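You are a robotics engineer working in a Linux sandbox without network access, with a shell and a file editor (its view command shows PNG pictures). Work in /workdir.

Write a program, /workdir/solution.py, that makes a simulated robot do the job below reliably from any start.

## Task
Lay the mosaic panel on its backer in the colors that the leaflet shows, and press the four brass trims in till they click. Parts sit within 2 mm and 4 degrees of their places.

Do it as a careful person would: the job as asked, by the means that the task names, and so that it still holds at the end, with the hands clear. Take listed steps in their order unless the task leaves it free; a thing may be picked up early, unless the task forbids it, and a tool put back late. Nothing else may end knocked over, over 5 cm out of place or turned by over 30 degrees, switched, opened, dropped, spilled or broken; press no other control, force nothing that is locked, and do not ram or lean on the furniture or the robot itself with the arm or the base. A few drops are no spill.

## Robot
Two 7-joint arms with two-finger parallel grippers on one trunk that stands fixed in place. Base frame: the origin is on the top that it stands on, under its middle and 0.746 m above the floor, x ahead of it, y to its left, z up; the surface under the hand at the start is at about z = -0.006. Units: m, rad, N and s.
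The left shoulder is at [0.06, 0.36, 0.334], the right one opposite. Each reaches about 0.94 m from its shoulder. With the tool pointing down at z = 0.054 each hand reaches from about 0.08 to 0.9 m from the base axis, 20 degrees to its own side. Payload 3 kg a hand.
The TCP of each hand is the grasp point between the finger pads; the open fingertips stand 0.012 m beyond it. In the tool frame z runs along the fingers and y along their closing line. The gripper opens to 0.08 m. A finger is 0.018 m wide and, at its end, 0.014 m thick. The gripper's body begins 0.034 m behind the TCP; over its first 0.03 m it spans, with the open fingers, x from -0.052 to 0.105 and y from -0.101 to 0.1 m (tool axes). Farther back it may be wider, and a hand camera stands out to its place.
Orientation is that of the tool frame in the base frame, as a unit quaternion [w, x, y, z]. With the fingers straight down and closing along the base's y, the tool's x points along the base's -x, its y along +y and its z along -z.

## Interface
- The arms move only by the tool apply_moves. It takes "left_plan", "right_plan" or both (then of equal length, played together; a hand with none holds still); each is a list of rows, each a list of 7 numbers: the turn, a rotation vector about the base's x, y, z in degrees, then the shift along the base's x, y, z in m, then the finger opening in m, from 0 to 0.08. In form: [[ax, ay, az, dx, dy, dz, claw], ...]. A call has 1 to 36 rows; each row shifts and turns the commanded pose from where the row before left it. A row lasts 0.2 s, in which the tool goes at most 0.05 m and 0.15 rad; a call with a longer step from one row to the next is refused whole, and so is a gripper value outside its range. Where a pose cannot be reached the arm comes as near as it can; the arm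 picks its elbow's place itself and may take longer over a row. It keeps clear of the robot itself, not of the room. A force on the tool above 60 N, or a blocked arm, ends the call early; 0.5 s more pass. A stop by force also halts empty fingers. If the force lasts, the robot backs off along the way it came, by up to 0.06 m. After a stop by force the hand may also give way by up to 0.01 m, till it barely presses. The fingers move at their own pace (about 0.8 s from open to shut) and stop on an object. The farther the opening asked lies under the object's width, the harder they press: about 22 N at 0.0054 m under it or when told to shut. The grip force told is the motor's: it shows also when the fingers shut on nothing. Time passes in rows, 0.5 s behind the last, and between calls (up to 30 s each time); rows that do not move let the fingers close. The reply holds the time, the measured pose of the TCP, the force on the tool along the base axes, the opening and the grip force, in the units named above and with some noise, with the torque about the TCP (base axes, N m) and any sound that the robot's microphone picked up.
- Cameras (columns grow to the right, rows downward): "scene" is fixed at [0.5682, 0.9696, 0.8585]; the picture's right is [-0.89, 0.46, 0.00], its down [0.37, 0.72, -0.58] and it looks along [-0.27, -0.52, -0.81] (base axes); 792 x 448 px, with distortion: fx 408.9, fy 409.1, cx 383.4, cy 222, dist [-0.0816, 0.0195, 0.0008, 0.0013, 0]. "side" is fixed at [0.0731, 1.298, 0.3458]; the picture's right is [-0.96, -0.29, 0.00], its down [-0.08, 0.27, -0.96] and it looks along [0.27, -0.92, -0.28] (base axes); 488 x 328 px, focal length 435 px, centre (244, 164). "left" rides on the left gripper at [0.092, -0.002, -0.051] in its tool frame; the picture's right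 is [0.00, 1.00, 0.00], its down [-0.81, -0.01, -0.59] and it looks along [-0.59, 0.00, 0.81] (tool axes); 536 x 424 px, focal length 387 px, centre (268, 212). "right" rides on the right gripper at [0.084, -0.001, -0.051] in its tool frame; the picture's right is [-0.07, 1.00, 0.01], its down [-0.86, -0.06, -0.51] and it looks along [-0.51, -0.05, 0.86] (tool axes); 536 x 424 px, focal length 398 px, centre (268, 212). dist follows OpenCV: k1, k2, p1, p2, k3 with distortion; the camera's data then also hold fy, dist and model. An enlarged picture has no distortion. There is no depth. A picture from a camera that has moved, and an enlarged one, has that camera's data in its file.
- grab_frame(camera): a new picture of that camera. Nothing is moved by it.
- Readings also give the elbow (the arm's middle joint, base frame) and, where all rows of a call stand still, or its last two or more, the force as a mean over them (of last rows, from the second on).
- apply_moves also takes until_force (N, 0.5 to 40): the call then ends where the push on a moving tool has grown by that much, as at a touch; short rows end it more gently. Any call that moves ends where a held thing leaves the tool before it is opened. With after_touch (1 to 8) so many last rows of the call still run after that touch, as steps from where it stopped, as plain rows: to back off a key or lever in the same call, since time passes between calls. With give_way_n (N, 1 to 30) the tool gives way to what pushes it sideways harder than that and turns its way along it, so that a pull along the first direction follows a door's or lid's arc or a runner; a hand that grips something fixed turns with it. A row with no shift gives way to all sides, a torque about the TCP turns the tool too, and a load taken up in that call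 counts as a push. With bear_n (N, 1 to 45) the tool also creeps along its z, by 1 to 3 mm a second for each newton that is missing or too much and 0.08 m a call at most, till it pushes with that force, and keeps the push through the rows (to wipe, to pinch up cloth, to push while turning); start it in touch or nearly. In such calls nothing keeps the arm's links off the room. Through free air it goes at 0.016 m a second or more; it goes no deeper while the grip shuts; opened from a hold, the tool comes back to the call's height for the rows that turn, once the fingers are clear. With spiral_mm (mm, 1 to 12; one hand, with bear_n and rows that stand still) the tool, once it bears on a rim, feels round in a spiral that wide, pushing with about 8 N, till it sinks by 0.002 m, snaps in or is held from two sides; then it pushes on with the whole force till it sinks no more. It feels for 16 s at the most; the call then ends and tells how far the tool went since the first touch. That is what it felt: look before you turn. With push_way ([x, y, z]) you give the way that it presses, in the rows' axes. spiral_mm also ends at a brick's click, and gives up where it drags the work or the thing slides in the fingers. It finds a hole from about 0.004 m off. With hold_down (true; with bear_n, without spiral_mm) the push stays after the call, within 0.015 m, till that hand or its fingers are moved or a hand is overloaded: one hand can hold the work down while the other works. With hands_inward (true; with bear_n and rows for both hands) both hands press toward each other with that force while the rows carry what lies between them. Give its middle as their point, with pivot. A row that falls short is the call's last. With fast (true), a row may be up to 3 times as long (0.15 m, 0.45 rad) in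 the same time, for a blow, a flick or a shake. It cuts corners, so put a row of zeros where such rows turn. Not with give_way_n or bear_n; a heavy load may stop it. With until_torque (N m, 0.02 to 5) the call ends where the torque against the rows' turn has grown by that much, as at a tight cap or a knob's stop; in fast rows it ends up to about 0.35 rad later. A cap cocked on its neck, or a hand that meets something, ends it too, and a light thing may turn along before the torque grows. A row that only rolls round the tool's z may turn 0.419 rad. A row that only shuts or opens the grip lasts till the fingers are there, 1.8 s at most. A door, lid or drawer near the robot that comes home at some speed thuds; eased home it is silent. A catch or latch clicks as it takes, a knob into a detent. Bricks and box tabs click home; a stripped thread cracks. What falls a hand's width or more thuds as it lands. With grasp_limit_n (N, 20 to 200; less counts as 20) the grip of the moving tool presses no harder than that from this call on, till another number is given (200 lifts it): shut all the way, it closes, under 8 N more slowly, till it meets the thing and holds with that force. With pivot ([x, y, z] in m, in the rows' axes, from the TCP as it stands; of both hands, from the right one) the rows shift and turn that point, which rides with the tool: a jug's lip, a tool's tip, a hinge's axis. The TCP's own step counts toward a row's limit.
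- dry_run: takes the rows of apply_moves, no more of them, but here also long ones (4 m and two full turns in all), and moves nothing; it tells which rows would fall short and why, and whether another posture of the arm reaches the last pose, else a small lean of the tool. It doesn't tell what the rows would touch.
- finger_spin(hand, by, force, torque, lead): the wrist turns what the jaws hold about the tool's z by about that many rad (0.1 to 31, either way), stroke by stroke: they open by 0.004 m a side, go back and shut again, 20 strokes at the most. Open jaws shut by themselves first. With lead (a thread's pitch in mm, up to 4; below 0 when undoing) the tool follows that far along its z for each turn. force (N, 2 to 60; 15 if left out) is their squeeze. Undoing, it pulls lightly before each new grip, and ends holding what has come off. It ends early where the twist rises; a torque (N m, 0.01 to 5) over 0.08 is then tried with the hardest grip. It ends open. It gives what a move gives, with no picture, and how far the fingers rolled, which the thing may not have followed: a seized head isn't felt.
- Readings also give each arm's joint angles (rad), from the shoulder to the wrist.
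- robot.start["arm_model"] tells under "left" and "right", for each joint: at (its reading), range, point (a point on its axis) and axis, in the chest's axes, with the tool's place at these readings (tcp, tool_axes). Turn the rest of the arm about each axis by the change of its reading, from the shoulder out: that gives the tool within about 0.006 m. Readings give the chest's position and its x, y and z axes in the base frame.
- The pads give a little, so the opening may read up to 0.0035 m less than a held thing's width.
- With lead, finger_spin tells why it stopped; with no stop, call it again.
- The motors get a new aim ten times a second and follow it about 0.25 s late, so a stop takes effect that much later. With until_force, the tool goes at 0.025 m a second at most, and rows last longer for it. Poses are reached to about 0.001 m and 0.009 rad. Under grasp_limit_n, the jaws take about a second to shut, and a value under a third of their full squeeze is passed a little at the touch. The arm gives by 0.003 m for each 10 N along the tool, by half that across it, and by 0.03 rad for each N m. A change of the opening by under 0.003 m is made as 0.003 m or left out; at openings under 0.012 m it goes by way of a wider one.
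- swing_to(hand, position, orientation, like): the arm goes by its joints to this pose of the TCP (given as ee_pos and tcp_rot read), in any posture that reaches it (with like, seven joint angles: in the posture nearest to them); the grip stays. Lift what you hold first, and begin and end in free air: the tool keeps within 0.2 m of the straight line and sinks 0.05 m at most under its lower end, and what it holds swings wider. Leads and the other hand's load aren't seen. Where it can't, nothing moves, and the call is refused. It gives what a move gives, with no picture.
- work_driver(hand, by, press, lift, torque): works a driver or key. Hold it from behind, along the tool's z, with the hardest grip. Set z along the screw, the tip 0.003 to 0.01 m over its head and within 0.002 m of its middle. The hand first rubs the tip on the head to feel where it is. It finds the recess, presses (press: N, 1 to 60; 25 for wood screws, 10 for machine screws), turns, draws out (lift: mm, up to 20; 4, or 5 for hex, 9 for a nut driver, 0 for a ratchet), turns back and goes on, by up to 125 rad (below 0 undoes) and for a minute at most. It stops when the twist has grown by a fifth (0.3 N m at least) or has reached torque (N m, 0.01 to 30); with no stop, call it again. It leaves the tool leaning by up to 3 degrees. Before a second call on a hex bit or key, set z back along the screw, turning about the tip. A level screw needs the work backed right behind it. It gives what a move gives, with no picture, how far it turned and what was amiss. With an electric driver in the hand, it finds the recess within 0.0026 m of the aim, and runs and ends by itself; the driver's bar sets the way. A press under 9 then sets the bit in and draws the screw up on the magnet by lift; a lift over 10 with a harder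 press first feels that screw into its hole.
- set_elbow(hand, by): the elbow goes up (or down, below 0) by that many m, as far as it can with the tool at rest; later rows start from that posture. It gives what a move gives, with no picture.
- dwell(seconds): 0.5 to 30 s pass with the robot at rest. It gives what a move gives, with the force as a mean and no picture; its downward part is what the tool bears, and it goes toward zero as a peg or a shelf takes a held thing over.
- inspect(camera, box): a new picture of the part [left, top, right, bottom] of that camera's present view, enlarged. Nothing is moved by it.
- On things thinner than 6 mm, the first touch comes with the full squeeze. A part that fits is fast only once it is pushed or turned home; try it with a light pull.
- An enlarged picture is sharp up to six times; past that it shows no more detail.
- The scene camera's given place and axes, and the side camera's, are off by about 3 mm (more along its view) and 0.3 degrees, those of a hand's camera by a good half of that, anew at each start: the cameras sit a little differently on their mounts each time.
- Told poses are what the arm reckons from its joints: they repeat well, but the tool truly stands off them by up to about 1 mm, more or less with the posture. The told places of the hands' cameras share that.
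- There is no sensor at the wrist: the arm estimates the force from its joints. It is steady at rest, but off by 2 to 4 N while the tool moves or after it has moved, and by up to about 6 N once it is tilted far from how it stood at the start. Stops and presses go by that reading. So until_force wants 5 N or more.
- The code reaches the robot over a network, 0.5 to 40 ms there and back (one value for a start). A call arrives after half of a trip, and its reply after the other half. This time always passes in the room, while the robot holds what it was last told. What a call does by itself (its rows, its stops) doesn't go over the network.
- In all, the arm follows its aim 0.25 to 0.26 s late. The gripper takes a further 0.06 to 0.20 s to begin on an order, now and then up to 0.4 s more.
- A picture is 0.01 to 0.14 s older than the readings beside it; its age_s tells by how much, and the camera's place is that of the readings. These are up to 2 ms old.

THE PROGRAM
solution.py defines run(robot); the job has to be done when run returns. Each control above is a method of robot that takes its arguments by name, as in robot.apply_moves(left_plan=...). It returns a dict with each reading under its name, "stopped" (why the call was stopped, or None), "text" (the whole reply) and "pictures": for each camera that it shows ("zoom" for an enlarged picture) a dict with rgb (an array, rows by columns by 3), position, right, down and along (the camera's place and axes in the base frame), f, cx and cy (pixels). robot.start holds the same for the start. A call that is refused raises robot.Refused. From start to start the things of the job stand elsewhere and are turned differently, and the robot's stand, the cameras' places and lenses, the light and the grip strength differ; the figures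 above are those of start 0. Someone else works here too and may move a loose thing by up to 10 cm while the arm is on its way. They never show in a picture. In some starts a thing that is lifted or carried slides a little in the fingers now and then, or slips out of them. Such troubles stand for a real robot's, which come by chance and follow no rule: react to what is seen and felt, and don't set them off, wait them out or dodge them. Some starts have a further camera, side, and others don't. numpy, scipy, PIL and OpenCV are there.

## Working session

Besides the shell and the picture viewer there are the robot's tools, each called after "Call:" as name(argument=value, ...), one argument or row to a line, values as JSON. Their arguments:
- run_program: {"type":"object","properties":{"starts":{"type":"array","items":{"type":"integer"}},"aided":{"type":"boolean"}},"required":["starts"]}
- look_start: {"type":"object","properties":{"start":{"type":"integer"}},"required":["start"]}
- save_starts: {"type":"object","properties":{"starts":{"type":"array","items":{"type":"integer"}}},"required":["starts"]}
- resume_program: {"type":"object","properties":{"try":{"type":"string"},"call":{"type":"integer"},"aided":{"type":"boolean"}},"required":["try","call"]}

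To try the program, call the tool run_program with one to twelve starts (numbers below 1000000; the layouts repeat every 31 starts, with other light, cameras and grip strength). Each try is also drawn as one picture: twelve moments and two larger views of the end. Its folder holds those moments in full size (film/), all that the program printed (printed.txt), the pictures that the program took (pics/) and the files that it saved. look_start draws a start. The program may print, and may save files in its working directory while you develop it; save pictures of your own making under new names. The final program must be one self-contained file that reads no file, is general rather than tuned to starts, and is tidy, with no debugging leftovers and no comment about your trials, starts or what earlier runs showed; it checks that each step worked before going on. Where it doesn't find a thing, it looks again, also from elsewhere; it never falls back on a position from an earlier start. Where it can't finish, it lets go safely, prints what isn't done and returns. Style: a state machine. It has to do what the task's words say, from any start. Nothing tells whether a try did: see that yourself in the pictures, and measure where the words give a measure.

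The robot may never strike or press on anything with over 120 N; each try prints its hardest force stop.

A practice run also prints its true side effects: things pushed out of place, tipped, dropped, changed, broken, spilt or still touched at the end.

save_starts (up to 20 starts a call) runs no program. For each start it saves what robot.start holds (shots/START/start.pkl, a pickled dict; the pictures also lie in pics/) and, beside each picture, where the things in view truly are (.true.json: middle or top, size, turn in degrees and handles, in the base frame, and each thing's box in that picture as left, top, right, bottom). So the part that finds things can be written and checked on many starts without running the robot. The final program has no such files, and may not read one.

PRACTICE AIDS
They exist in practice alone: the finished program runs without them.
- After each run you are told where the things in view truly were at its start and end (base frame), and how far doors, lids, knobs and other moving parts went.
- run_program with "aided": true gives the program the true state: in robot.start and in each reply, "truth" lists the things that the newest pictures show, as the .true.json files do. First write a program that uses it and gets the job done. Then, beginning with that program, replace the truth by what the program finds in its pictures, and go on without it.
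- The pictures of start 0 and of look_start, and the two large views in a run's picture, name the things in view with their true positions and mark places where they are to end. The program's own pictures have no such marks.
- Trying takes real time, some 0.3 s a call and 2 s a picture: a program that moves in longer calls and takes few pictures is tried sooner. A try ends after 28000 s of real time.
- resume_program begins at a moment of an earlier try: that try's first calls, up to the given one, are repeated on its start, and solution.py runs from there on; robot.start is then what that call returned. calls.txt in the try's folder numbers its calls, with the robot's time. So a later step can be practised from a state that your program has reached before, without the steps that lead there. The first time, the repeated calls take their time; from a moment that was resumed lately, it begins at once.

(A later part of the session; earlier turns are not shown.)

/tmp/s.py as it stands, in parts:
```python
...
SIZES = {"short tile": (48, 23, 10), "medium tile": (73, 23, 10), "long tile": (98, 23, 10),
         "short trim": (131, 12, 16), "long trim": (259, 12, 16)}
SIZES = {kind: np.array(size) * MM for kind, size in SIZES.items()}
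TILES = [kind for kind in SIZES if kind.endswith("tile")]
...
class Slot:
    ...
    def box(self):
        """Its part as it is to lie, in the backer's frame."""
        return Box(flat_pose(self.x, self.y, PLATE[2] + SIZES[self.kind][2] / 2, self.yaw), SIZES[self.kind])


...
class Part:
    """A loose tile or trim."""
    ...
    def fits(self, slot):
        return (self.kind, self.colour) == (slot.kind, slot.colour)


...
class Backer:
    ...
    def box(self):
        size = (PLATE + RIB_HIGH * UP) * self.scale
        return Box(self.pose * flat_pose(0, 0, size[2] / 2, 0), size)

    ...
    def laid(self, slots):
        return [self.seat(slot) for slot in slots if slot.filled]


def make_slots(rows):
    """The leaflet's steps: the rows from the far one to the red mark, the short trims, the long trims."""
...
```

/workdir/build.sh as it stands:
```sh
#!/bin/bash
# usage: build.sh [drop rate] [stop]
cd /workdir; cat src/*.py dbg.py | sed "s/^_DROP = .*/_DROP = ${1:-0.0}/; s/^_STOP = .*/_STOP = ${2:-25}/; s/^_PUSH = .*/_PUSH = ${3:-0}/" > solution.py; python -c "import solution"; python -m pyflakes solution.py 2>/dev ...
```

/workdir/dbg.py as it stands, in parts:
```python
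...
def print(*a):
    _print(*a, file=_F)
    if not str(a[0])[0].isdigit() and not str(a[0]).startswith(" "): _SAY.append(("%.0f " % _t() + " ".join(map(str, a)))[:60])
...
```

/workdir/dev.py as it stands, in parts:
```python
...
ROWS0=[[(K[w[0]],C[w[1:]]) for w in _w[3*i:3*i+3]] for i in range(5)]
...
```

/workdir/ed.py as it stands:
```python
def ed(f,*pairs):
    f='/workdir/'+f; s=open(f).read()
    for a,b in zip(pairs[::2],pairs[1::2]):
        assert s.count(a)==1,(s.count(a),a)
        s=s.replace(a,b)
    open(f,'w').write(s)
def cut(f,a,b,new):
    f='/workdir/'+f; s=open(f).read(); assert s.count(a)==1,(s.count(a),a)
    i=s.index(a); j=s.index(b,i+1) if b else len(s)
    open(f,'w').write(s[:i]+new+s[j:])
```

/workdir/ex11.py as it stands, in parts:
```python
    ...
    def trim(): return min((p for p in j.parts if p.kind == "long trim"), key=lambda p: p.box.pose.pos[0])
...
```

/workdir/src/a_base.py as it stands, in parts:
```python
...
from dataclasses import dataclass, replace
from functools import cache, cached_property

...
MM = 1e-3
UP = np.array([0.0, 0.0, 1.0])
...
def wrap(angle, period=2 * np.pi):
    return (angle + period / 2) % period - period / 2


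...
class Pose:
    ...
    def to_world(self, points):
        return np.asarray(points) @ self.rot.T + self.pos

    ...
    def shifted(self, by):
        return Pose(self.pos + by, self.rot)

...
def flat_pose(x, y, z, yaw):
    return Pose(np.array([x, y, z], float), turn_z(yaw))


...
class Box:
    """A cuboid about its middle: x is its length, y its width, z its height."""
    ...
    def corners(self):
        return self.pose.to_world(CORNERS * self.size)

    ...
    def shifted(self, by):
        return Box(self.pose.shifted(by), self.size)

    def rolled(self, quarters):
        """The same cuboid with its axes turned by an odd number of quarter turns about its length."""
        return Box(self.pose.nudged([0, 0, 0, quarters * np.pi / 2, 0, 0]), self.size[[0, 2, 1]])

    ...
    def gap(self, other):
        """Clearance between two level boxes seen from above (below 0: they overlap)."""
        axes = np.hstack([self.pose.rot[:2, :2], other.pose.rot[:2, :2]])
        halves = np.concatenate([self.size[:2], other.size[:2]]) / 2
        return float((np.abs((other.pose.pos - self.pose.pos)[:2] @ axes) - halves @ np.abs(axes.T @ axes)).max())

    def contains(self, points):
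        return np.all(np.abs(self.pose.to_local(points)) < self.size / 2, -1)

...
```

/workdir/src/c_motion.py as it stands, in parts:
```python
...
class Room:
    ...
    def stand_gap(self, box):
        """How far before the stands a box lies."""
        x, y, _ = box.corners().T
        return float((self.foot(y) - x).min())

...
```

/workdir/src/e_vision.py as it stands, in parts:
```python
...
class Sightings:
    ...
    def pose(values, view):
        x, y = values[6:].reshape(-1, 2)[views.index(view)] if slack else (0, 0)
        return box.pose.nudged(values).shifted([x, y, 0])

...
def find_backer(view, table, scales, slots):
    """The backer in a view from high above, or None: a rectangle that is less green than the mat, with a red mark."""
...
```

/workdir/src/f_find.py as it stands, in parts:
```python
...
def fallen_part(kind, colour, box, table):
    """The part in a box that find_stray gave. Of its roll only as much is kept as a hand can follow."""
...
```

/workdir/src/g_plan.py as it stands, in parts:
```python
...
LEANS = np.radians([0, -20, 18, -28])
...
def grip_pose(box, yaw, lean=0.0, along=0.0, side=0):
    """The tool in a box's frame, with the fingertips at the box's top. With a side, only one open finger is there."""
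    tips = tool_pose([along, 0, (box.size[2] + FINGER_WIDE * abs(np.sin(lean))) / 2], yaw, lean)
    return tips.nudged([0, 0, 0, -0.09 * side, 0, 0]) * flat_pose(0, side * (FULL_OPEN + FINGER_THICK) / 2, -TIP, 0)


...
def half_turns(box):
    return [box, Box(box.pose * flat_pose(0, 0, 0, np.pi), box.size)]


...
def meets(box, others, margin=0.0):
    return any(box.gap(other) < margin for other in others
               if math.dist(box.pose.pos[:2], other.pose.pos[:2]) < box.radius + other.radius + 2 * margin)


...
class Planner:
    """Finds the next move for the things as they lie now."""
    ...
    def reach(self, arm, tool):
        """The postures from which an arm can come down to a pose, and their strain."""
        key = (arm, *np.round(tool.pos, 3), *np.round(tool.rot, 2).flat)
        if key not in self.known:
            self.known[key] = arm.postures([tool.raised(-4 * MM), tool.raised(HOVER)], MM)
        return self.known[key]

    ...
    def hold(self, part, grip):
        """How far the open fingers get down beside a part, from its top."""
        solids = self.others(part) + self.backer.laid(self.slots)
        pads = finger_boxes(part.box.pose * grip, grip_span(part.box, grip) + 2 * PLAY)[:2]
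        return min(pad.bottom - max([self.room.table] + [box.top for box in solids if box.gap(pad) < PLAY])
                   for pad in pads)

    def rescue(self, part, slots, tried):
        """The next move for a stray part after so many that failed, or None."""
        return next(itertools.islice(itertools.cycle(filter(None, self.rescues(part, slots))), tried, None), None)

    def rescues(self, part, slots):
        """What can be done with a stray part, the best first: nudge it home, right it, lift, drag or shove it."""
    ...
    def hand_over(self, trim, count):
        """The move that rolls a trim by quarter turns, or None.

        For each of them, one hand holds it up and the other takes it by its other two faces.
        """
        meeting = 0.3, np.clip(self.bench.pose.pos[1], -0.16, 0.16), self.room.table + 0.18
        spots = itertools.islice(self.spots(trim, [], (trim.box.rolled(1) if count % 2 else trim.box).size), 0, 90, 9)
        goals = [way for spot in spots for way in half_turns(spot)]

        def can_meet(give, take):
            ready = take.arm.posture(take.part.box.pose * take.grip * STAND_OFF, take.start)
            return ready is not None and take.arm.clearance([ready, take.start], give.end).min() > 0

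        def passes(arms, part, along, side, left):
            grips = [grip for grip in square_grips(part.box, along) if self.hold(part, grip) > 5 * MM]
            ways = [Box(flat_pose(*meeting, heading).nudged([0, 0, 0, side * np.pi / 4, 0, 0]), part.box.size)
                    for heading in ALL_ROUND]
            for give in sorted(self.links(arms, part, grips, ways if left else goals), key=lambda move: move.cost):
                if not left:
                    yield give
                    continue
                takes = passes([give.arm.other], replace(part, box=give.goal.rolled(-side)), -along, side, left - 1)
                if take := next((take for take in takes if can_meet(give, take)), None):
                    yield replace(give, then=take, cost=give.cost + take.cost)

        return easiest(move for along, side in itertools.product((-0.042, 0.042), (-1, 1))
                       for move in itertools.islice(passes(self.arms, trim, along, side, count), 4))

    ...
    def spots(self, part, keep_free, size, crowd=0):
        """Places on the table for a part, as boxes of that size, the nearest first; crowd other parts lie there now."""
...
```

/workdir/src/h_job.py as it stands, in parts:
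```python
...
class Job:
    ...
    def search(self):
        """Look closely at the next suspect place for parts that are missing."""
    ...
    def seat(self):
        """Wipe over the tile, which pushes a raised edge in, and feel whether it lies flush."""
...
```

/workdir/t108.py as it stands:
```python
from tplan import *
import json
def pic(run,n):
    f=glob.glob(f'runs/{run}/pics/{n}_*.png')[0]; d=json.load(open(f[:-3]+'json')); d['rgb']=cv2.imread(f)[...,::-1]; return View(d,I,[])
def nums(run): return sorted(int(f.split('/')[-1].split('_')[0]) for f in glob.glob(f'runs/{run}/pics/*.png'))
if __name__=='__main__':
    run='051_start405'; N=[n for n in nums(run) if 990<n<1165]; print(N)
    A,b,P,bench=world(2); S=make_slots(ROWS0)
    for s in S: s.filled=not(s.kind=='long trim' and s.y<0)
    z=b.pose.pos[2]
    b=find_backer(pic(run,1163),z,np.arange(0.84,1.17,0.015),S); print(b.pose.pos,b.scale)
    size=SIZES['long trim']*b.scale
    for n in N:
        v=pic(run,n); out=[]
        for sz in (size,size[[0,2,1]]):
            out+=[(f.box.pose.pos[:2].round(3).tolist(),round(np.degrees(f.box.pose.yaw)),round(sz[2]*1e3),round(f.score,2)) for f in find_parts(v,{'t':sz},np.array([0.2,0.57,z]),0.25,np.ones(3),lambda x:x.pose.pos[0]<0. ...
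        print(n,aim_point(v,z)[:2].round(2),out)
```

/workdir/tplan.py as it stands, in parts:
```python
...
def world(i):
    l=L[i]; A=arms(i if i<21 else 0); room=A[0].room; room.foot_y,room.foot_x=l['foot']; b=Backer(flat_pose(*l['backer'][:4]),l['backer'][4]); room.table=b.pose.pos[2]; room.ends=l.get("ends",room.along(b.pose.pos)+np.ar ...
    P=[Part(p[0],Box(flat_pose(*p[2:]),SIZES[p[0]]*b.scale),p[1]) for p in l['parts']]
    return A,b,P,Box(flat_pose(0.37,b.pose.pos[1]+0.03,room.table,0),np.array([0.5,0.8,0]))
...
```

```bash
cd /workdir && ls runs/051_start416 && cat runs/051_start416/printed.txt && wc -l runs/051_start416/calls.txt && sed -n '300,325p' runs/051_start416/calls.txt | cut -c1-220
```

```text
calls.txt
film
film.png
pics
printed.txt
solution.py
pick: the brass short trim is not where it was
drag: the brass short trim is not where it was
latch: the brass long trim of step 8 has not clicked
The mosaic is laid and all four trims have clicked.
1142 runs/051_start416/calls.txt
300 465.4 s apply_moves
301 468.2 s swing_to
302 470.1 s swing_to
303 471.9 s swing_to
304 474.6 s swing_to
305 476.8 s swing_to
306 478.5 s swing_to
307 479.2 s apply_moves
308 479.2 s grab_frame
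309 480.2 s swing_to
310 484.4 s apply_moves
311 485.1 s apply_moves
312 485.8 s apply_moves
313 486.7 s apply_moves
314 487.6 s apply_moves
315 489.7 s swing_to
316 490.5 s swing_to
317 491.2 s apply_moves
318 491.2 s grab_frame
319 492.6 s swing_to
320 495.5 s apply_moves
321 496.2 s apply_moves
322 497.1 s apply_moves
323 498.2 s apply_moves
324 499.0 s apply_moves
325 500.6 s apply_moves
```

```bash
cd /workdir && cat runs/051_start405/printed.txt | head -40; cat > t109.py <<'E'
from t108 import *
run='051_start405'
A,b,P,bench=world(2); S=make_slots(ROWS0)
for s in S: s.filled=not(s.kind=='long trim' and s.y<0)
z=b.pose.pos[2]
b=find_backer(pic(run,1163),z,np.arange(0.84,1.17,0.015),S); print(b.pose.pos,np.degrees(b.pose.yaw),b.scale, bench.pose.pos, A[0].room.ends)
size=(SIZES['long trim']*b.scale)[[0,2,1]]
part=Part('long trim',Box(flat_pose(0.189,0.543,z+size[2]/2,np.radians(90)),size),'brass',stray=True)
pl=Planner(A,b,S,[part],bench)
t=time.time()
for m in pl.rescues(part,[s for s in S if not s.filled]):
    print('%.1f'%(time.time()-t), m and (m.arm.name,m.drags,m.then is not None,m.goal.pose.pos.round(3),m.grip.pos.round(3),np.degrees(m.grip.tilt).round(),m.opening))
print(len(list(pl.spots(part,[],size))), [s.pose.pos[:2].round(2).tolist() for s in itertools.islice(pl.spots(part,[],size),0,90,9)])
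for along in np.arange(-0.12,0.121,0.02):
  for lean in LEANS:
    print('%.2f %.0f'%(along,np.degrees(lean)),[[len(pl.reach(a,part.box.pose*grip_pose(part.box,y,lean,along))[0]) for y in (0,np.pi)] for a in A],end=' | ')
  print(pl.hold(part,grip_pose(part.box,0,0,along)))
E
python t109.py
```

```text
pick: the long tile is not held as it should be
place: stopped (left hand): the held thing left the tool; the commanded pose is now the measured one
pick: the short tile is not held as it should be
pick: the medium tile is not held as it should be
pick: the long trim is not held as it should be
shove: the hand was stopped by force
choose: no brass long trim of step 8 is to be seen
choose: no brass long trim of step 8 is to be seen
choose: no brass long trim of step 8 is to be seen
choose: no brass long trim of step 8 is to be seen
choose: no brass long trim of step 8 is to be seen
choose: no brass long trim of step 8 is to be seen
choose: no brass long trim of step 8 is to be seen
choose: no brass long trim of step 8 is to be seen
choose: no brass long trim of step 8 is to be seen
shove: the fingers felt nothing under them
choose: no brass long trim of step 8 is to be seen
choose: no brass long trim of step 8 is to be seen
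Not done: brass long trim of step 8
[ 0.35    0.4183 -0.0093] -90.44082056412118 0.9967126444608594 [ 0.37    0.4452 -0.0093] [np.float64(-0.05539494069724776), np.float64(0.9936184880578014)]
0.7 None
0.9 ('left', False, False, array([ 0.19 ,  0.545, -0.003]), array([0.   , 0.   , 0.018]), np.float64(0.0), 0.0)
2.4 ('left', True, False, array([ 0.189,  0.555, -0.003]), array([0.   , 0.   , 0.018]), np.float64(0.0), 0.0)
133 [[0.19, 0.55], [0.21, 0.59], [0.19, 0.47], [0.19, 0.45], [0.23, 0.65], [0.21, 0.67], [0.19, 0.69], [0.19, 0.39], [0.13, 0.71], [0.21, 0.35]]
-0.12 0 [[0, 0], [0, 0]] | -0.12 -20 [[0, 0], [0, 0]] | -0.12 18 [[0, 0], [0, 0]] | -0.12 -28 [[0, 0], [0, 0]] | 0.011960551733530313
-0.10 0 [[0, 0], [0, 0]] | -0.10 -20 [[0, 0], [0, 0]] | -0.10 18 [[0, 0], [0, 0]] | -0.10 -28 [[0, 0], [0, 0]] | 0.011960551733530313
-0.08 0 [[0, 0], [0, 0]] | -0.08 -20 [[0, 0], [0, 0]] | -0.08 18 [[0, 0], [0, 0]] | -0.08 -28 [[0, 0], [0, 0]] | 0.011960551733530313
-0.06 0 [[0, 0], [0, 0]] | -0.06 -20 [[0, 2], [0, 0]] | -0.06 18 [[3, 0], [0, 0]] | -0.06 -28 [[0, 2], [0, 0]] | 0.011960551733530313
-0.04 0 [[4, 4], [0, 0]] | -0.04 -20 [[0, 2], [0, 0]] | -0.04 18 [[3, 0], [0, 0]] | -0.04 -28 [[0, 0], [0, 0]] | 0.011960551733530313
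-0.02 0 [[4, 4], [0, 0]] | -0.02 -20 [[0, 2], [0, 0]] | -0.02 18 [[3, 0], [0, 0]] | -0.02 -28 [[0, 6], [0, 0]] | 0.011960551733530313
0.00 0 [[4, 3], [0, 0]] | 0.00 -20 [[3, 6], [0, 0]] | 0.00 18 [[4, 1], [0, 0]] | 0.00 -28 [[0, 7], [0, 0]] | 0.011960551733530313
0.02 0 [[4, 3], [0, 0]] | 0.02 -20 [[4, 5], [0, 0]] | 0.02 18 [[9, 3], [0, 0]] | 0.02 -28 [[4, 7], [0, 0]] | 0.011960551733530313
0.04 0 [[4, 3], [0, 0]] | 0.04 -20 [[6, 7], [0, 0]] | 0.04 18 [[6, 3], [0, 0]] | 0.04 -28 [[4, 7], [0, 0]] | 0.011960551733530313
0.06 0 [[10, 10], [0, 0]] | 0.06 -20 [[6, 7], [0, 0]] | 0.06 18 [[6, 4], [0, 0]] | 0.06 -28 [[6, 7], [0, 0]] | 0.011960551733530313
0.08 0 [[9, 11], [0, 0]] | 0.08 -20 [[7, 7], [0, 0]] | 0.08 18 [[6, 8], [0, 0]] | 0.08 -28 [[7, 7], [0, 0]] | 0.011960551733530313
0.10 0 [[10, 10], [0, 0]] | 0.10 -20 [[7, 7], [0, 0]] | 0.10 18 [[6, 7], [0, 0]] | 0.10 -28 [[7, 7], [0, 0]] | 0.011960551733530313
0.12 0 [[10, 10], [0, 0]] | 0.12 -20 [[5, 7], [0, 0]] | 0.12 18 [[6, 6], [0, 0]] | 0.12 -28 [[7, 6], [0, 0]] | 0.011960551733530313
```

```bash
cd /workdir && cat > t110.py <<'E'
from tplan import *
# on-side trims at random places: does the planner get them upright?
def trial(i,rng):
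    A,b,P,bench=world(i); S=make_slots(ROWS0); room=A[0].room; z=room.table
    kind=rng.choice(['long trim','short trim'])
    for s in S: s.filled=s.kind in TILES or (kind=='long trim' and s.kind=='short trim')
    P=[p for p in P if any(p.fits(s) for s in S if not s.filled)]
    me=next(p for p in P if p.kind==kind); P.remove(me)
    size=(SIZES[kind]*b.scale)[[0,2,1]]
    for _ in range(1000):
        u=rng.uniform(0,0.8); pos=me.box.pose.pos*(1-u)+b.pose.pos*u+rng.normal(0,0.04,3)
        box=Box(flat_pose(*pos[:2],z+size[2]/2,me.box.pose.yaw+rng.normal(0,0.4)),size)
        if not meets(box,[b.box]+[p.box for p in P],0.001) and room.stand_gap(box)>0 and min(np.linalg.norm((box.corners()-a.model.shoulder)[:,:2],axis=1).min() for a in A)>0.1: break
    part=Part(kind,box,'brass',stray=True); hist=[]; t=time.time(); seen=[]
    for k in range(6):
        m=None
        for lw in (0,5*MM,10*MM):
            room.leeway=lw
            if m:=Planner(A,b,S,P+[part],bench).rescue(part,[s for s in S if not s.filled and s.kind==kind],sum(np.linalg.norm(p-part.box.pose.pos)<5*MM for p in seen)): break
        seen.append(part.box.pose.pos)
        if not m: hist.append('NONE'); break
        if m.then: hist.append('ho'); break
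        hist.append('drag' if m.drags else 'lift'); part=replace(part,box=m.goal)
    print(i,kind,box.pose.pos[:2].round(3),round(np.degrees(box.pose.yaw)),hist,'%.0fs'%(time.time()-t),'' if hist[-1]=='ho' else 'FAIL',flush=True)
for i in sorted(L)[int(sys.argv[1])::2]:
    rng=np.random.default_rng(i)
    for n in range(4): trial(i,rng)
E
(timeout 560 python t110.py 0 > o1.txt 2>&1 &  timeout 560 python t110.py 1 > o2.txt 2>&1; wait); cat o1.txt o2.txt | wc -l; cat o1.txt o2.txt | grep -v "\['ho'\]"
```

```text
112
0 short trim [0.347 0.572] 81 ['lift', 'lift', 'drag', 'lift', 'lift', 'drag'] 8s FAIL
0 short trim [0.41  0.574] 100 ['lift', 'lift', 'drag', 'lift', 'lift', 'drag'] 8s FAIL
0 long trim [0.263 0.47 ] 72 ['lift', 'lift', 'lift', 'drag', 'lift', 'lift'] 10s FAIL
0 short trim [0.43  0.582] 83 ['lift', 'lift', 'drag', 'lift', 'lift', 'drag'] 9s FAIL
2 long trim [0.192 0.37 ] 83 ['drag', 'lift', 'lift', 'lift', 'lift', 'drag'] 16s FAIL
8 long trim [0.274 0.31 ] 94 ['lift', 'ho'] 3s 
10 long trim [ 0.241 -0.169] 83 ['lift', 'ho'] 4s 
12 short trim [0.34  0.628] 87 ['lift', 'lift', 'drag', 'lift', 'lift', 'drag'] 8s FAIL
12 short trim [0.346 0.636] 103 ['lift', 'lift', 'drag', 'lift', 'lift', 'drag'] 9s FAIL
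12 long trim [0.277 0.333] 93 ['lift', 'ho'] 4s 
14 long trim [0.292 0.476] 82 ['lift', 'lift', 'lift', 'lift', 'lift', 'lift'] 5s FAIL
14 long trim [0.241 0.446] 94 ['lift', 'lift', 'lift', 'lift', 'lift', 'lift'] 5s FAIL
18 long trim [ 0.229 -0.043] 81 ['lift', 'ho'] 6s 
18 long trim [ 0.271 -0.033] 81 ['drag', 'ho'] 9s 
18 short trim [ 0.252 -0.259] 155 ['lift', 'ho'] 5s 
1 short trim [ 0.211 -0.266] -17 ['lift', 'ho'] 4s 
3 long trim [0.295 0.493] 85 ['drag', 'lift', 'lift', 'lift', 'drag', 'lift'] 9s FAIL
5 long trim [0.261 0.001] 86 ['lift', 'ho'] 5s 
11 long trim [ 0.14  -0.032] 75 ['lift', 'ho'] 6s 
13 short trim [0.222 0.352] 109 ['lift', 'ho'] 3s 
13 short trim [0.204 0.284] 97 ['drag', 'lift', 'lift', 'drag', 'lift', 'lift'] 12s FAIL
21 long trim [0.217 0.375] 94 ['lift', 'ho'] 2s 
21 long trim [0.231 0.328] 91 ['drag', 'ho'] 4s 
24 long trim [ 0.083 -0.187] 129 ['drag', 'ho'] 5s 
27 long trim [0.266 0.05 ] 88 ['lift', 'ho'] 3s 
```

```bash
cd /workdir && PYTHONPATH=. python - <<'E'
from ed import *
ed('src/g_plan.py','''        spots = itertools.islice(self.spots(trim, [], (trim.box.rolled(1) if count % 2 else trim.box).size), 0, 90, 9)
        goals = [way for spot in spots for way in half_turns(spot)]
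''','''        spots = list(self.spots(trim, [], (trim.box.rolled(1) if count % 2 else trim.box).size))
        handy = (itertools.islice(filter(partial(self.can_grip, arm), spots), 0, 48, 6) for arm in self.arms)
        goals = [way for spot in itertools.chain(*handy) for way in half_turns(spot)]
''')
ed('src/a_base.py','from functools import cache, cached_property','from functools import cache, cached_property, partial')
E
./build.sh; head -20 dev.py
(timeout 560 python t110.py 0 > o1.txt 2>&1 &  timeout 560 python t110.py 1 > o2.txt 2>&1; wait); cat o1.txt o2.txt | wc -l; cat o1.txt o2.txt | grep -v "\['ho'\]"
```

```text
import glob,pickle,sys,time
exec(''.join(open(f).read() for f in sorted(glob.glob('/workdir/src/*.py'))))
np.set_printoptions(precision=4,suppress=True,linewidth=200)
I=Pose(np.zeros(3),np.eye(3))
_nm=Planner.next_move
def _next(self,slots):
    for l in (0,5*MM,10*MM):
        self.room.leeway=l; self.known={}
        if m:=_nm(self,slots): return m
    self.room.leeway=0; raise Setback('no room')
Planner.next_move=_next
def rpose(r,h):
    w,x,y,z=r[h+'_tcp_rot']; return Pose(np.array(r[h+'_ee_pos']),Rotation.from_quat([x,y,z,w]).as_matrix())
def load(d):
    D=pickle.load(open(d+'/data.pkl','rb')); V=[]
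    for e in D['data']:
        h=e['hand']; t=rpose(e['reply'],h)
        v=View(e['pic'],I,[b.grown(0.003) for b in finger_boxes(t,e['reply'][h+'_gripper_width'])]); v.tag=e['tag']; v.hand=h; v.tool=t; V.append(v)
    return V,D['truth']
def draw(view,found=(),boxes=(),k=1):
112
2 long trim [0.192 0.37 ] 83 ['drag', 'ho'] 14s 
8 long trim [0.274 0.31 ] 94 ['lift', 'ho'] 7s 
10 long trim [ 0.241 -0.169] 83 ['lift', 'ho'] 8s 
12 long trim [0.277 0.333] 93 ['lift', 'ho'] 8s 
14 long trim [0.292 0.476] 82 ['lift', 'ho'] 4s 
14 long trim [0.241 0.446] 94 ['lift', 'ho'] 4s 
18 long trim [ 0.229 -0.043] 81 ['lift', 'ho'] 9s 
18 long trim [ 0.271 -0.033] 81 ['drag', 'ho'] 12s 
18 short trim [ 0.252 -0.259] 155 ['lift', 'ho'] 11s 
1 short trim [ 0.211 -0.266] -17 ['lift', 'ho'] 9s 
3 long trim [0.295 0.493] 85 ['drag', 'ho'] 7s 
5 long trim [0.261 0.001] 86 ['lift', 'ho'] 8s 
11 long trim [ 0.14  -0.032] 75 ['lift', 'ho'] 12s 
13 short trim [0.222 0.352] 109 ['lift', 'ho'] 10s 
13 short trim [0.204 0.284] 97 ['drag', 'ho'] 13s 
21 long trim [0.217 0.375] 94 ['lift', 'ho'] 3s 
21 long trim [0.231 0.328] 91 ['drag', 'ho'] 5s 
24 long trim [ 0.083 -0.187] 129 ['drag', 'ho'] 6s 
27 long trim [0.266 0.05 ] 88 ['lift', 'ho'] 7s 
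```

```bash
cd /workdir && cat > t111.py <<'E'
from tplan import *
def plan(A,b,S,P,bench,method,*a):
    for lw in (0,5*MM,10*MM):
        A[0].room.leeway=lw
        if m:=method(Planner(A,b,S,P,bench),*a): return m
    A[0].room.leeway=0
def trial(i,rng,mode):
    A,b,P,bench=world(i); S=make_slots(ROWS0); room=A[0].room; z=room.table
    when=rng.integers(15,19) if mode in('upside','side trim') else rng.integers(0,15) if mode=='side tile' else rng.integers(0,19)
    hist=[]; seen=[]; done=False; t=time.time(); info=''
    for k in range(90):
        o=[s for s in S if not s.filled]
        if not o: break
        now=[s for s in o if s.step==o[0].step]
        if part:=next((p for p in P if p.stray),None):
            n=sum(np.linalg.norm(p-part.box.pose.pos)<5*MM for p in seen)
            m=plan(A,b,S,P,bench,Planner.rescue,part,now,n) if n<5 and len(hist)<10 else None; seen.append(part.box.pose.pos)
            if not m: hist.append('NONE'); break
            hist.append('ho' if m.then else 'tip' if m.tips else 'nudge' if m.slot else 'drag' if m.drags else 'lift')
            P.remove(part)
            if m.slot: m.slot.filled=True; continue
            while m.then: m=m.then
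            g=m.goal
            if m.tips: g=Box(flat_pose(*g.pose.to_world([0,0.017,0])[:2],z+g.size[1]/2,g.pose.yaw),g.size[[0,2,1]])
            P.append(fallen_part(part.kind,part.colour,g,z)); continue
        if done and 19-len(o)>when: o=[]; break
        m=plan(A,b,S,P,bench,_nm_,now)
        if not m: hist.append('STUCK'); break
        box=m.part.box if m.part else b.box
        if m.slot and 19-len(o)==when and not done:
            done=True; P.remove(m.part); size=box.size
            if mode=='upside': P.append(Part(m.part.kind,b.seat(m.slot),'brass',stray=True,upside_down=True)); info=(m.slot.x,m.slot.y); continue
            if mode.startswith('side'): size=size[[0,2,1]]
            for _ in range(3000):
                u=rng.uniform(0,1); pos=box.pose.pos*(1-u)+m.goal.pose.pos*u+rng.normal(0,0.02,3)
                nb=Box(flat_pose(*pos[:2],z+size[2]/2,box.pose.yaw+u*wrap(m.goal.pose.yaw-box.pose.yaw,np.pi)+rng.normal(0,0.2)),size)
                if room.stand_gap(nb)<0: continue
                if mode=='on':
                    if b.box.contains(nb.pose.pos):
                        top=max(x.top for x in [b.box]+b.laid(S) if x.gap(nb)<0); nb=nb.shifted((top-z)*UP); break
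                elif not meets(nb,[b.box]+[p.box for p in P],0.001): break
            P.append(fallen_part(m.part.kind,m.part.colour,nb,z)); info=(m.part.kind,nb.pose.pos[:2].round(3),round(np.degrees(nb.pose.yaw))); continue
        if done: hist.append('.' if not m.slot else '!')
        if m.slot: m.slot.filled=True; P.remove(m.part)
        elif m.part: m.part.box=m.goal
        else: b=Backer(b.pose.shifted(m.goal.pose.pos-box.pose.pos),b.scale)
    print(i,mode,when,info,' '.join(hist),'%.0fs'%(time.time()-t),'FAIL' if o else '',flush=True)
import dev; _nm_=dev._nm
for i in sorted(L)[int(sys.argv[1])::2]:
    rng=np.random.default_rng(i+int(sys.argv[2]))
    for mode in ('upside','side trim','side tile','on','flat'): trial(i,rng,mode)
E
(timeout 3000 python t111.py 0 0 > o1.txt 2>&1 &  timeout 3000 python t111.py 1 0 > o2.txt 2>&1; wait); cat o1.txt o2.txt | wc -l; cat o1.txt o2.txt | grep "FAIL\|Error"
```

```text
Still running in the background as job /tmp/bash_jobs.1000/a71674fa00dc (pid 17769).
```

```bash
cd /workdir; cat /tmp/bash_jobs.1000/a71674fa00dc/rc 2>/dev/null; pgrep -af t111 | head; cat o1.txt o2.txt | wc -l; cat o1.txt o2.txt | grep "FAIL\|Error"; cmp solution.py clean_051.py
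```

```text
17773 timeout 3000 python t111.py 0 0
17774 timeout 3000 python t111.py 1 0
62
solution.py clean_051.py differ: byte 426, line 11
```

```bash
cd /workdir; cat o1.txt o2.txt | wc -l; cat o1.txt o2.txt | grep "FAIL\|Error"; tail -n 10 o1.txt
```

```text
102
14 upside 15 (np.float64(0.1235), 0.0) ho ! 30s 
14 side trim 18 ('long trim', array([0.213, 0.593]), 88) ho ! 20s 
14 side tile 2 ('short tile', array([0.282, 0.175]), 95) tip ! 11s 
14 on 4 ('medium tile', array([0.309, 0.302]), 94) lift ! 12s 
14 flat 13 ('medium tile', array([0.38 , 0.597]), 79) ! 14s 
16 upside 17 (0.0, np.float64(-0.07550000000000001)) ho ! 62s 
16 side trim 17 ('long trim', array([ 0.201, -0.062]), 97) ho ! 34s 
16 side tile 3 ('short tile', array([ 0.407, -0.223]), 64) tip ! 17s 
16 on 14 ('long tile', array([ 0.317, -0.003]), 71) lift ! 24s 
16 flat 2 ('short tile', array([0.311, 0.312]), 95) . ! 18s 
```

```bash
cd /workdir && cat o1.txt o2.txt | wc -l; cat o1.txt o2.txt | grep "FAIL\|Error\|NONE\|STUCK"; cat o1.txt o2.txt | awk '{print $1}' | sort -n | uniq | tr '\n' ' '
```

```text
140
0 1 2 3 4 5 6 7 8 9 10 11 12 13 14 15 16 17 18 19 20 21 23 24 26 27 28 29 
```

```bash
cd /workdir && python - <<'E'
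import re
L=[l.split() for l in open('runs/051_start416/calls.txt') if l[0].isdigit()]
print(open('runs/051_start416/calls.txt').readline())
out=[];prev=0;cur=''
for n,t,_,k,*r in L:
    t=float(t)
    if k=='grab_frame':
        out.append(cur); cur='%s@%.0f: '%(n,t)
    elif k=='swing_to': cur+='s'
    else: cur+=' %.1f'%(t-prev)
    prev=t
out.append(cur)
for o in out:
    if len(re.findall(r' \d',o))>3: print(o)
E
grep -h "passed its limit" runs/*/log.txt | sort | uniq -c | sort -rn | head -5
```

```text
1 1.1 s apply_moves

52@77:  1.8s 3.0 0.9ssssss 1.5
104@183:  1.5s 3.2 2.0 0.9 1.5s 0.7
116@204:  1.7ss 3.4 0.7 2.0 3.4 0.9 1.7s 0.7
136@238: s 4.2 0.7 0.9 0.9ss 0.7
145@249: s 3.3 0.7 1.4 0.7 1.1 0.7 1.5 0.9 1.3ss 0.8
159@266: ss 4.0 0.7 1.2 1.5sssss 0.7
172@289: s 3.0 0.7 1.4 0.7 1.2 0.7 1.4 0.9 2.7s 0.7
185@307: s 4.1 0.7 0.9 0.9sss 3.2 1.5 0.9 0.8ss 0.7
201@332: ss 4.3 0.7 1.0 0.9ss 0.8
211@345: s 3.2 0.7 1.4 0.7 0.7 1.2 0.7 1.4 1.1 1.3s 0.7
225@362: s 4.3 0.7 0.9 0.9ss 0.7
234@373: s 2.7 0.7 0.9 1.1 0.7 1.5 1.0 1.2ss 0.7
247@389: s 4.2 0.7 0.9 0.9ss 0.7
256@401: s 2.8 0.7 1.4 0.7 1.0 0.7 1.4 1.0s 0.7
268@427: s 3.3 2.3 0.9 1.5s 0.7
280@442: s 4.3 0.7 0.7 0.7 0.9 1.1ss 0.7
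291@454: s 3.0 0.7 0.9 1.2 0.7 1.5 0.9 1.4ssssss 0.7
308@479: s 4.2 0.7 0.7 0.9 0.9ss 0.7
318@491: s 2.9 0.7 0.9 1.1 0.8 1.6 0.9 2.0ssssss 0.7
335@519: ss 4.3 0.7 1.4 0.9ss 3.2 0.9 1.7 2.2s 0.7
350@544: s 4.0 0.7 1.1 0.9ss 0.7
359@555: s 3.0 0.7 0.7 0.9 1.1 0.7 1.5 1.0s 0.7
371@570: sss 3.1 1.6 1.6 1.6s 0.7
385@593: ssss 4.3 0.7 0.9 1.5sssss 0.7
400@618: s 2.6 0.7 1.0 0.9 0.7 1.5 0.9 1.1ssssss 0.7
417@644: ss 4.2 0.7 1.2 0.9ss 0.7
427@657: s 2.9 0.7 0.7 1.4 1.1 0.8 1.7 0.9 2.5sssss 0.7
444@687: s 4.0 0.7 1.6 0.9ss 3.2 0.9 1.0 1.3s 0.7
458@707: s 4.2 0.7 0.9 0.9sss 0.7
468@720: s 2.6 0.7 0.9 0.9 0.7 1.4 0.9 1.6sssss 0.7
484@744: s 4.3 0.7 1.4 0.9ss 3.2 0.9 0.9 1.2s 0.8
498@764: s 4.2 0.7 1.1 0.9ss 0.7
507@774: s 2.9 0.7 0.9 0.7 1.1 0.7 1.6 0.9 1.3s 0.7
520@789: s 4.1 0.7 1.9 0.7 0.9 1.0ss 0.7
531@802: s 2.7 0.7 1.4 0.7 0.7 0.8 0.9 0.7 1.5 0.9 2.2sssss 1.5
550@835: s 4.1 0.7 1.4 0.9sss 3.2 0.9 0.9 1.4s 0.7
565@856: s 4.2 0.7 0.7 0.9 0.9sssss 0.7
578@875: s 2.7 0.7 1.5 0.9 0.7 1.5 0.9sss 0.7
591@898:  1.6sss 3.0 2.9 1.9sss 0.7
607@926: sssss 3.9 0.7 0.9 1.8sssss 0.8
623@954: s 3.0 0.7 1.4 1.1 0.7 1.5 0.9 1.1s 0.7
635@969:  0.9 0.8 2.1 0.7s 0.7
661@1014: s 3.3 4.7 0.9ss 0.8
669@1028:  1.5 0.7 0.7 0.7s 0.7
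697@1067: ss 3.3 7.7 6.3 1.0ss 0.7
719@1132:  9.0ss 3.5 0.9 1.4sss 1.3sssss 1.8 1.1 0.9 1.9sssssss 3.3 1.4 0.9 1.5 1.3ssssss 0.7
825@1310:  9.0sssss 4.3 0.9 1.1ss 1.1sss 1.7 0.9 1.4 2.1ssssssss 3.3 1.4 1.0 1.3 1.1s 0.8
875@1419: ss 4.7 0.7 1.1 1.1sss 0.7
886@1434: s 2.9 1.4 0.7 1.1 1.6 0.9 1.1 1.3 0.9sssssss 0.7
905@1467:  1.4ss 3.2 2.3 1.7 1.3ss 0.7
920@1489: s 4.7 0.8 0.9 0.9ss 0.7
929@1501: s 2.7 1.0 0.7 0.9 1.5 1.1 1.1 1.1 0.9 0.9 1.0s 0.7
944@1518: s 4.5 0.7 1.1 1.1ss 0.7
953@1531: s 3.0 0.9 0.7 1.1 1.8 1.1 1.1 0.9 0.9 0.7 0.7 2.2 0.9 2.2 0.7s 0.7
972@1554:  6.1sssss 3.8 0.7 0.9 0.9ss 1.2sss 2.5 1.1 0.9 2.1ssssss 1.7sssss 1.7 1.1 1.3 1.9sssssss 3.3 0.9 1.6 2.1 1.3sssss 0.7
1041@1694: s 4.7 0.8 0.9 1.1ss 0.7
1050@1706: s 2.9 0.9 0.8 1.1 1.6 1.1 1.1 1.1 0.9 0.9s 0.7
1064@1729: s 3.4 2.9 1.1 1.3ss 0.7
1076@1749:  2.1s 2.5 4.2 0.9 1.3s 0.7
1089@1769: ss 4.9 0.8 0.9 1.1ss 0.8
1099@1783: s 2.9 1.5 0.7 0.9 1.6 1.1 1.3 1.1 0.9 0.9s 0.7
1113@1800: s 2.4 4.6 0.9 1.3ss 0.7
     10     heard None | stopped stopped in row 14 (left hand): the force on the tool passed its limit 
      4     heard None | stopped stopped in row 6 (left hand): the force on the tool passed its limit a
      3     heard None | stopped stopped in row 18 (left hand): the force on the tool passed its limit 
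      2     heard None | stopped stopped in row 9 (left hand): the force on the tool passed its limit a
      2     heard None | stopped stopped in row 21 (left hand): the force on the tool passed its limit 
```

View /workdir/runs/051_start416/film.png

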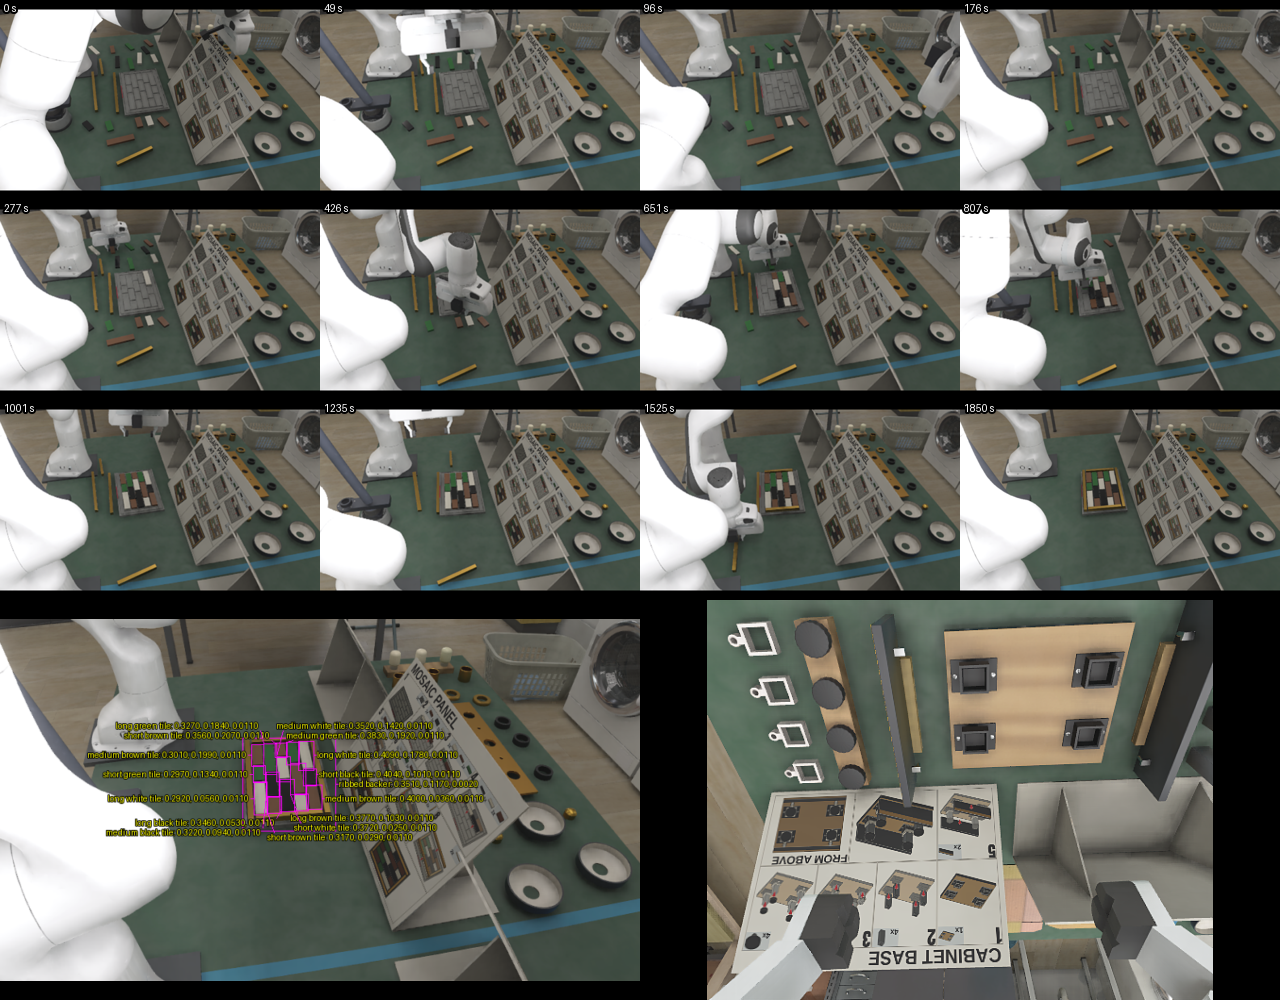

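```bash
cd /workdir && sed -n '519,526p' runs/051_start416/calls.txt && cat > solution.py <<'E'
def run(robot):
    print(robot.start["text"][:1500])
E
```

```text
519 788.6 s apply_moves
520 788.6 s grab_frame
521 789.7 s swing_to
522 793.8 s apply_moves
523 794.5 s apply_moves
524 796.4 s apply_moves
525 797.1 s apply_moves
526 798.0 s apply_moves
```

Call:
resume_program(
  try="051_start416",
  call=522,
)

```text
start 416: the program ran to its end; ended at 798 s after 0 calls; force stops 1, the hardest at 60 N; side effects: the hand isn't clear of mosaic short4; picture: runs/052_start416/film.png
truly, at the start (base frame, m): ribbed backer middle [0.35, 0.116, 0.002], turned -90.0 degrees; long white tile middle [0.375, 0.365, -0.001], turned -98.0 degrees; short black tile middle [0.118, -0.046, -0.001], turned 123.0 degrees; medium brown tile middle [0.242, 0.478, -0.001], turned -87.0 degrees; medium green tile middle [0.337, 0.49, -0.001], turned -68.0 degrees; long brown tile middle [0.234, -0.134, -0.001], turned 6.0 degrees; short white tile middle [0.35, -0.065, -0.001], turned -84.0 degrees; short brown tile middle [0.31, -0.064, -0.001], turned 95.0 degrees; medium white tile middle [0.449, 0.348, -0.001], turned -86.0 degrees; long black tile middle [0.26, 0.356, -0.001], turned -94.0 degrees; long green tile middle [0.325, 0.325, -0.001], turned 92.0 degrees; medium black tile middle [0.417, 0.439, -0.001], turned -75.0 degrees; short brown tile middle [0.402, -0.079, -0.001], turned -66.0 degrees; medium brown tile middle [0.447, 0.509, -0.001], turned -70.0 degrees; short green tile middle [0.198, -0.062, -0.001], turned -78.0 degrees; long white tile middle [0.142, 0.489, -0.001], turned 117.0 degrees
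truly, at the end (base frame, m): ribbed backer middle [0.329, 0.116, 0.002], turned -89.0 degrees; long white tile middle [0.383, 0.181, 0.011], turned -89.0 degrees; short black tile middle [0.384, 0.105, 0.011], turned -90.0 degrees; medium brown tile middle [0.385, 0.039, 0.011], turned -89.0 degrees; medium green tile middle [0.356, 0.194, 0.011], turned -89.0 degrees; long brown tile middle [0.357, 0.104, 0.011], turned 91.0 degrees; short white tile middle [0.357, 0.026, 0.011], turned -90.0 degrees; short brown tile middle [0.328, 0.206, 0.011], turned 90.0 degrees; medium white tile middle [0.329, 0.141, 0.011], turned -90.0 degrees; long black tile middle [0.33, 0.052, 0.011], turned -90.0 degrees; long green tile middle [0.301, 0.182, 0.011], turned 91.0 degrees; medium black tile middle [0.303, 0.091, 0.011], turned -89.0 degrees; short brown tile middle [0.303, 0.026, 0.011], turned -89.0 degrees; medium brown tile middle [0.447, 0.509, -0.001], turned -70.0 degrees; short green tile middle [0.198, -0.062, -0.001], turned -78.0 degrees; long white tile middle [0.142, 0.489, -0.001], turned 117.0 degrees
time_s: 798.5
left_ee_pos: [0.1934, 0.8411, 0.4469]
left_tcp_rot: [0.0, 0.002, 1.0, 0.0]
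left_ft_force: [1.5, 0.8, 0.3]
left_torque: [-0.05, -0.06, -0.21]
left_gripper_width: 0.0
left_grasp_force: 37.7
left_joint angles: [-1.243, -0.199, -0.052, 1.997, -0.01, 1.342, -1.295]
left_elbow: [0.0621, 0.3791, 0.6599]
right_ee_pos: [0.1981, -0.0614, 0.0062]
right_tcp_rot: [0.001, 0.776, -0.631, 0.001]
right_ft_force: [0.9, -0.3, 1.0]
right_torque: [0.08, 0.12, 0.05]
right_gripper_width: 0.0289
right_grasp_force: 0.0
right_joint angles: [1.136, 0.353, -0.038, 2.857, -0.166, -0.066, -0.511]
right_elbow: [0.141, -0.192, 0.6019]
right joints allow a turn about the tool's z of: [3.665, -4.014]
chest position: [-0.0, 0.0, 0.3342]
chest axes: [[1.0, 0.0, 0.0], [0.0, 1.0, 0.0], [0.0, 0.0, 1.0]]
stops so far: 1, the hardest at 60 N
stopped in row 18 (right hand): the force on the tool changed by as much as was asked; the commanded pose now lies on the row's line, as far along as the tool got
```

```bash
cd /workdir && python - <<'E'
import glob,re,collections
C=collections.Counter()
for f in sorted(glob.glob('runs/*/log.txt')):
    st=None; L=open(f).read().split('\n')
    for i,l in enumerate(L):
        m=re.match(r'\s*([\d.]+) ([a-z_]+)$',l)
        if m: st=m.groups()
        if 'touch' in l and st: C[st[1]]+=1
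        if 'passed its limit' in l: print(f[5:-8],st,re.search(r'stopped (stopped.*?)\:',l).group(1)[8:],'|',L[i-1].strip()[:45],'|',L[i+1].strip()[:45])
print(C)
E
```

```text
027_start3 ('107.8', 'gauge') (right hand) | ASTRAY t=117.3 right [ 0.325 -0.219  0.096] f | gauge: stopped (right hand): the force on theTraceback (most recent call last):
  File "<stdin>", line 9, in <module>
AttributeError: 'NoneType' object has no attribute 'group'
```

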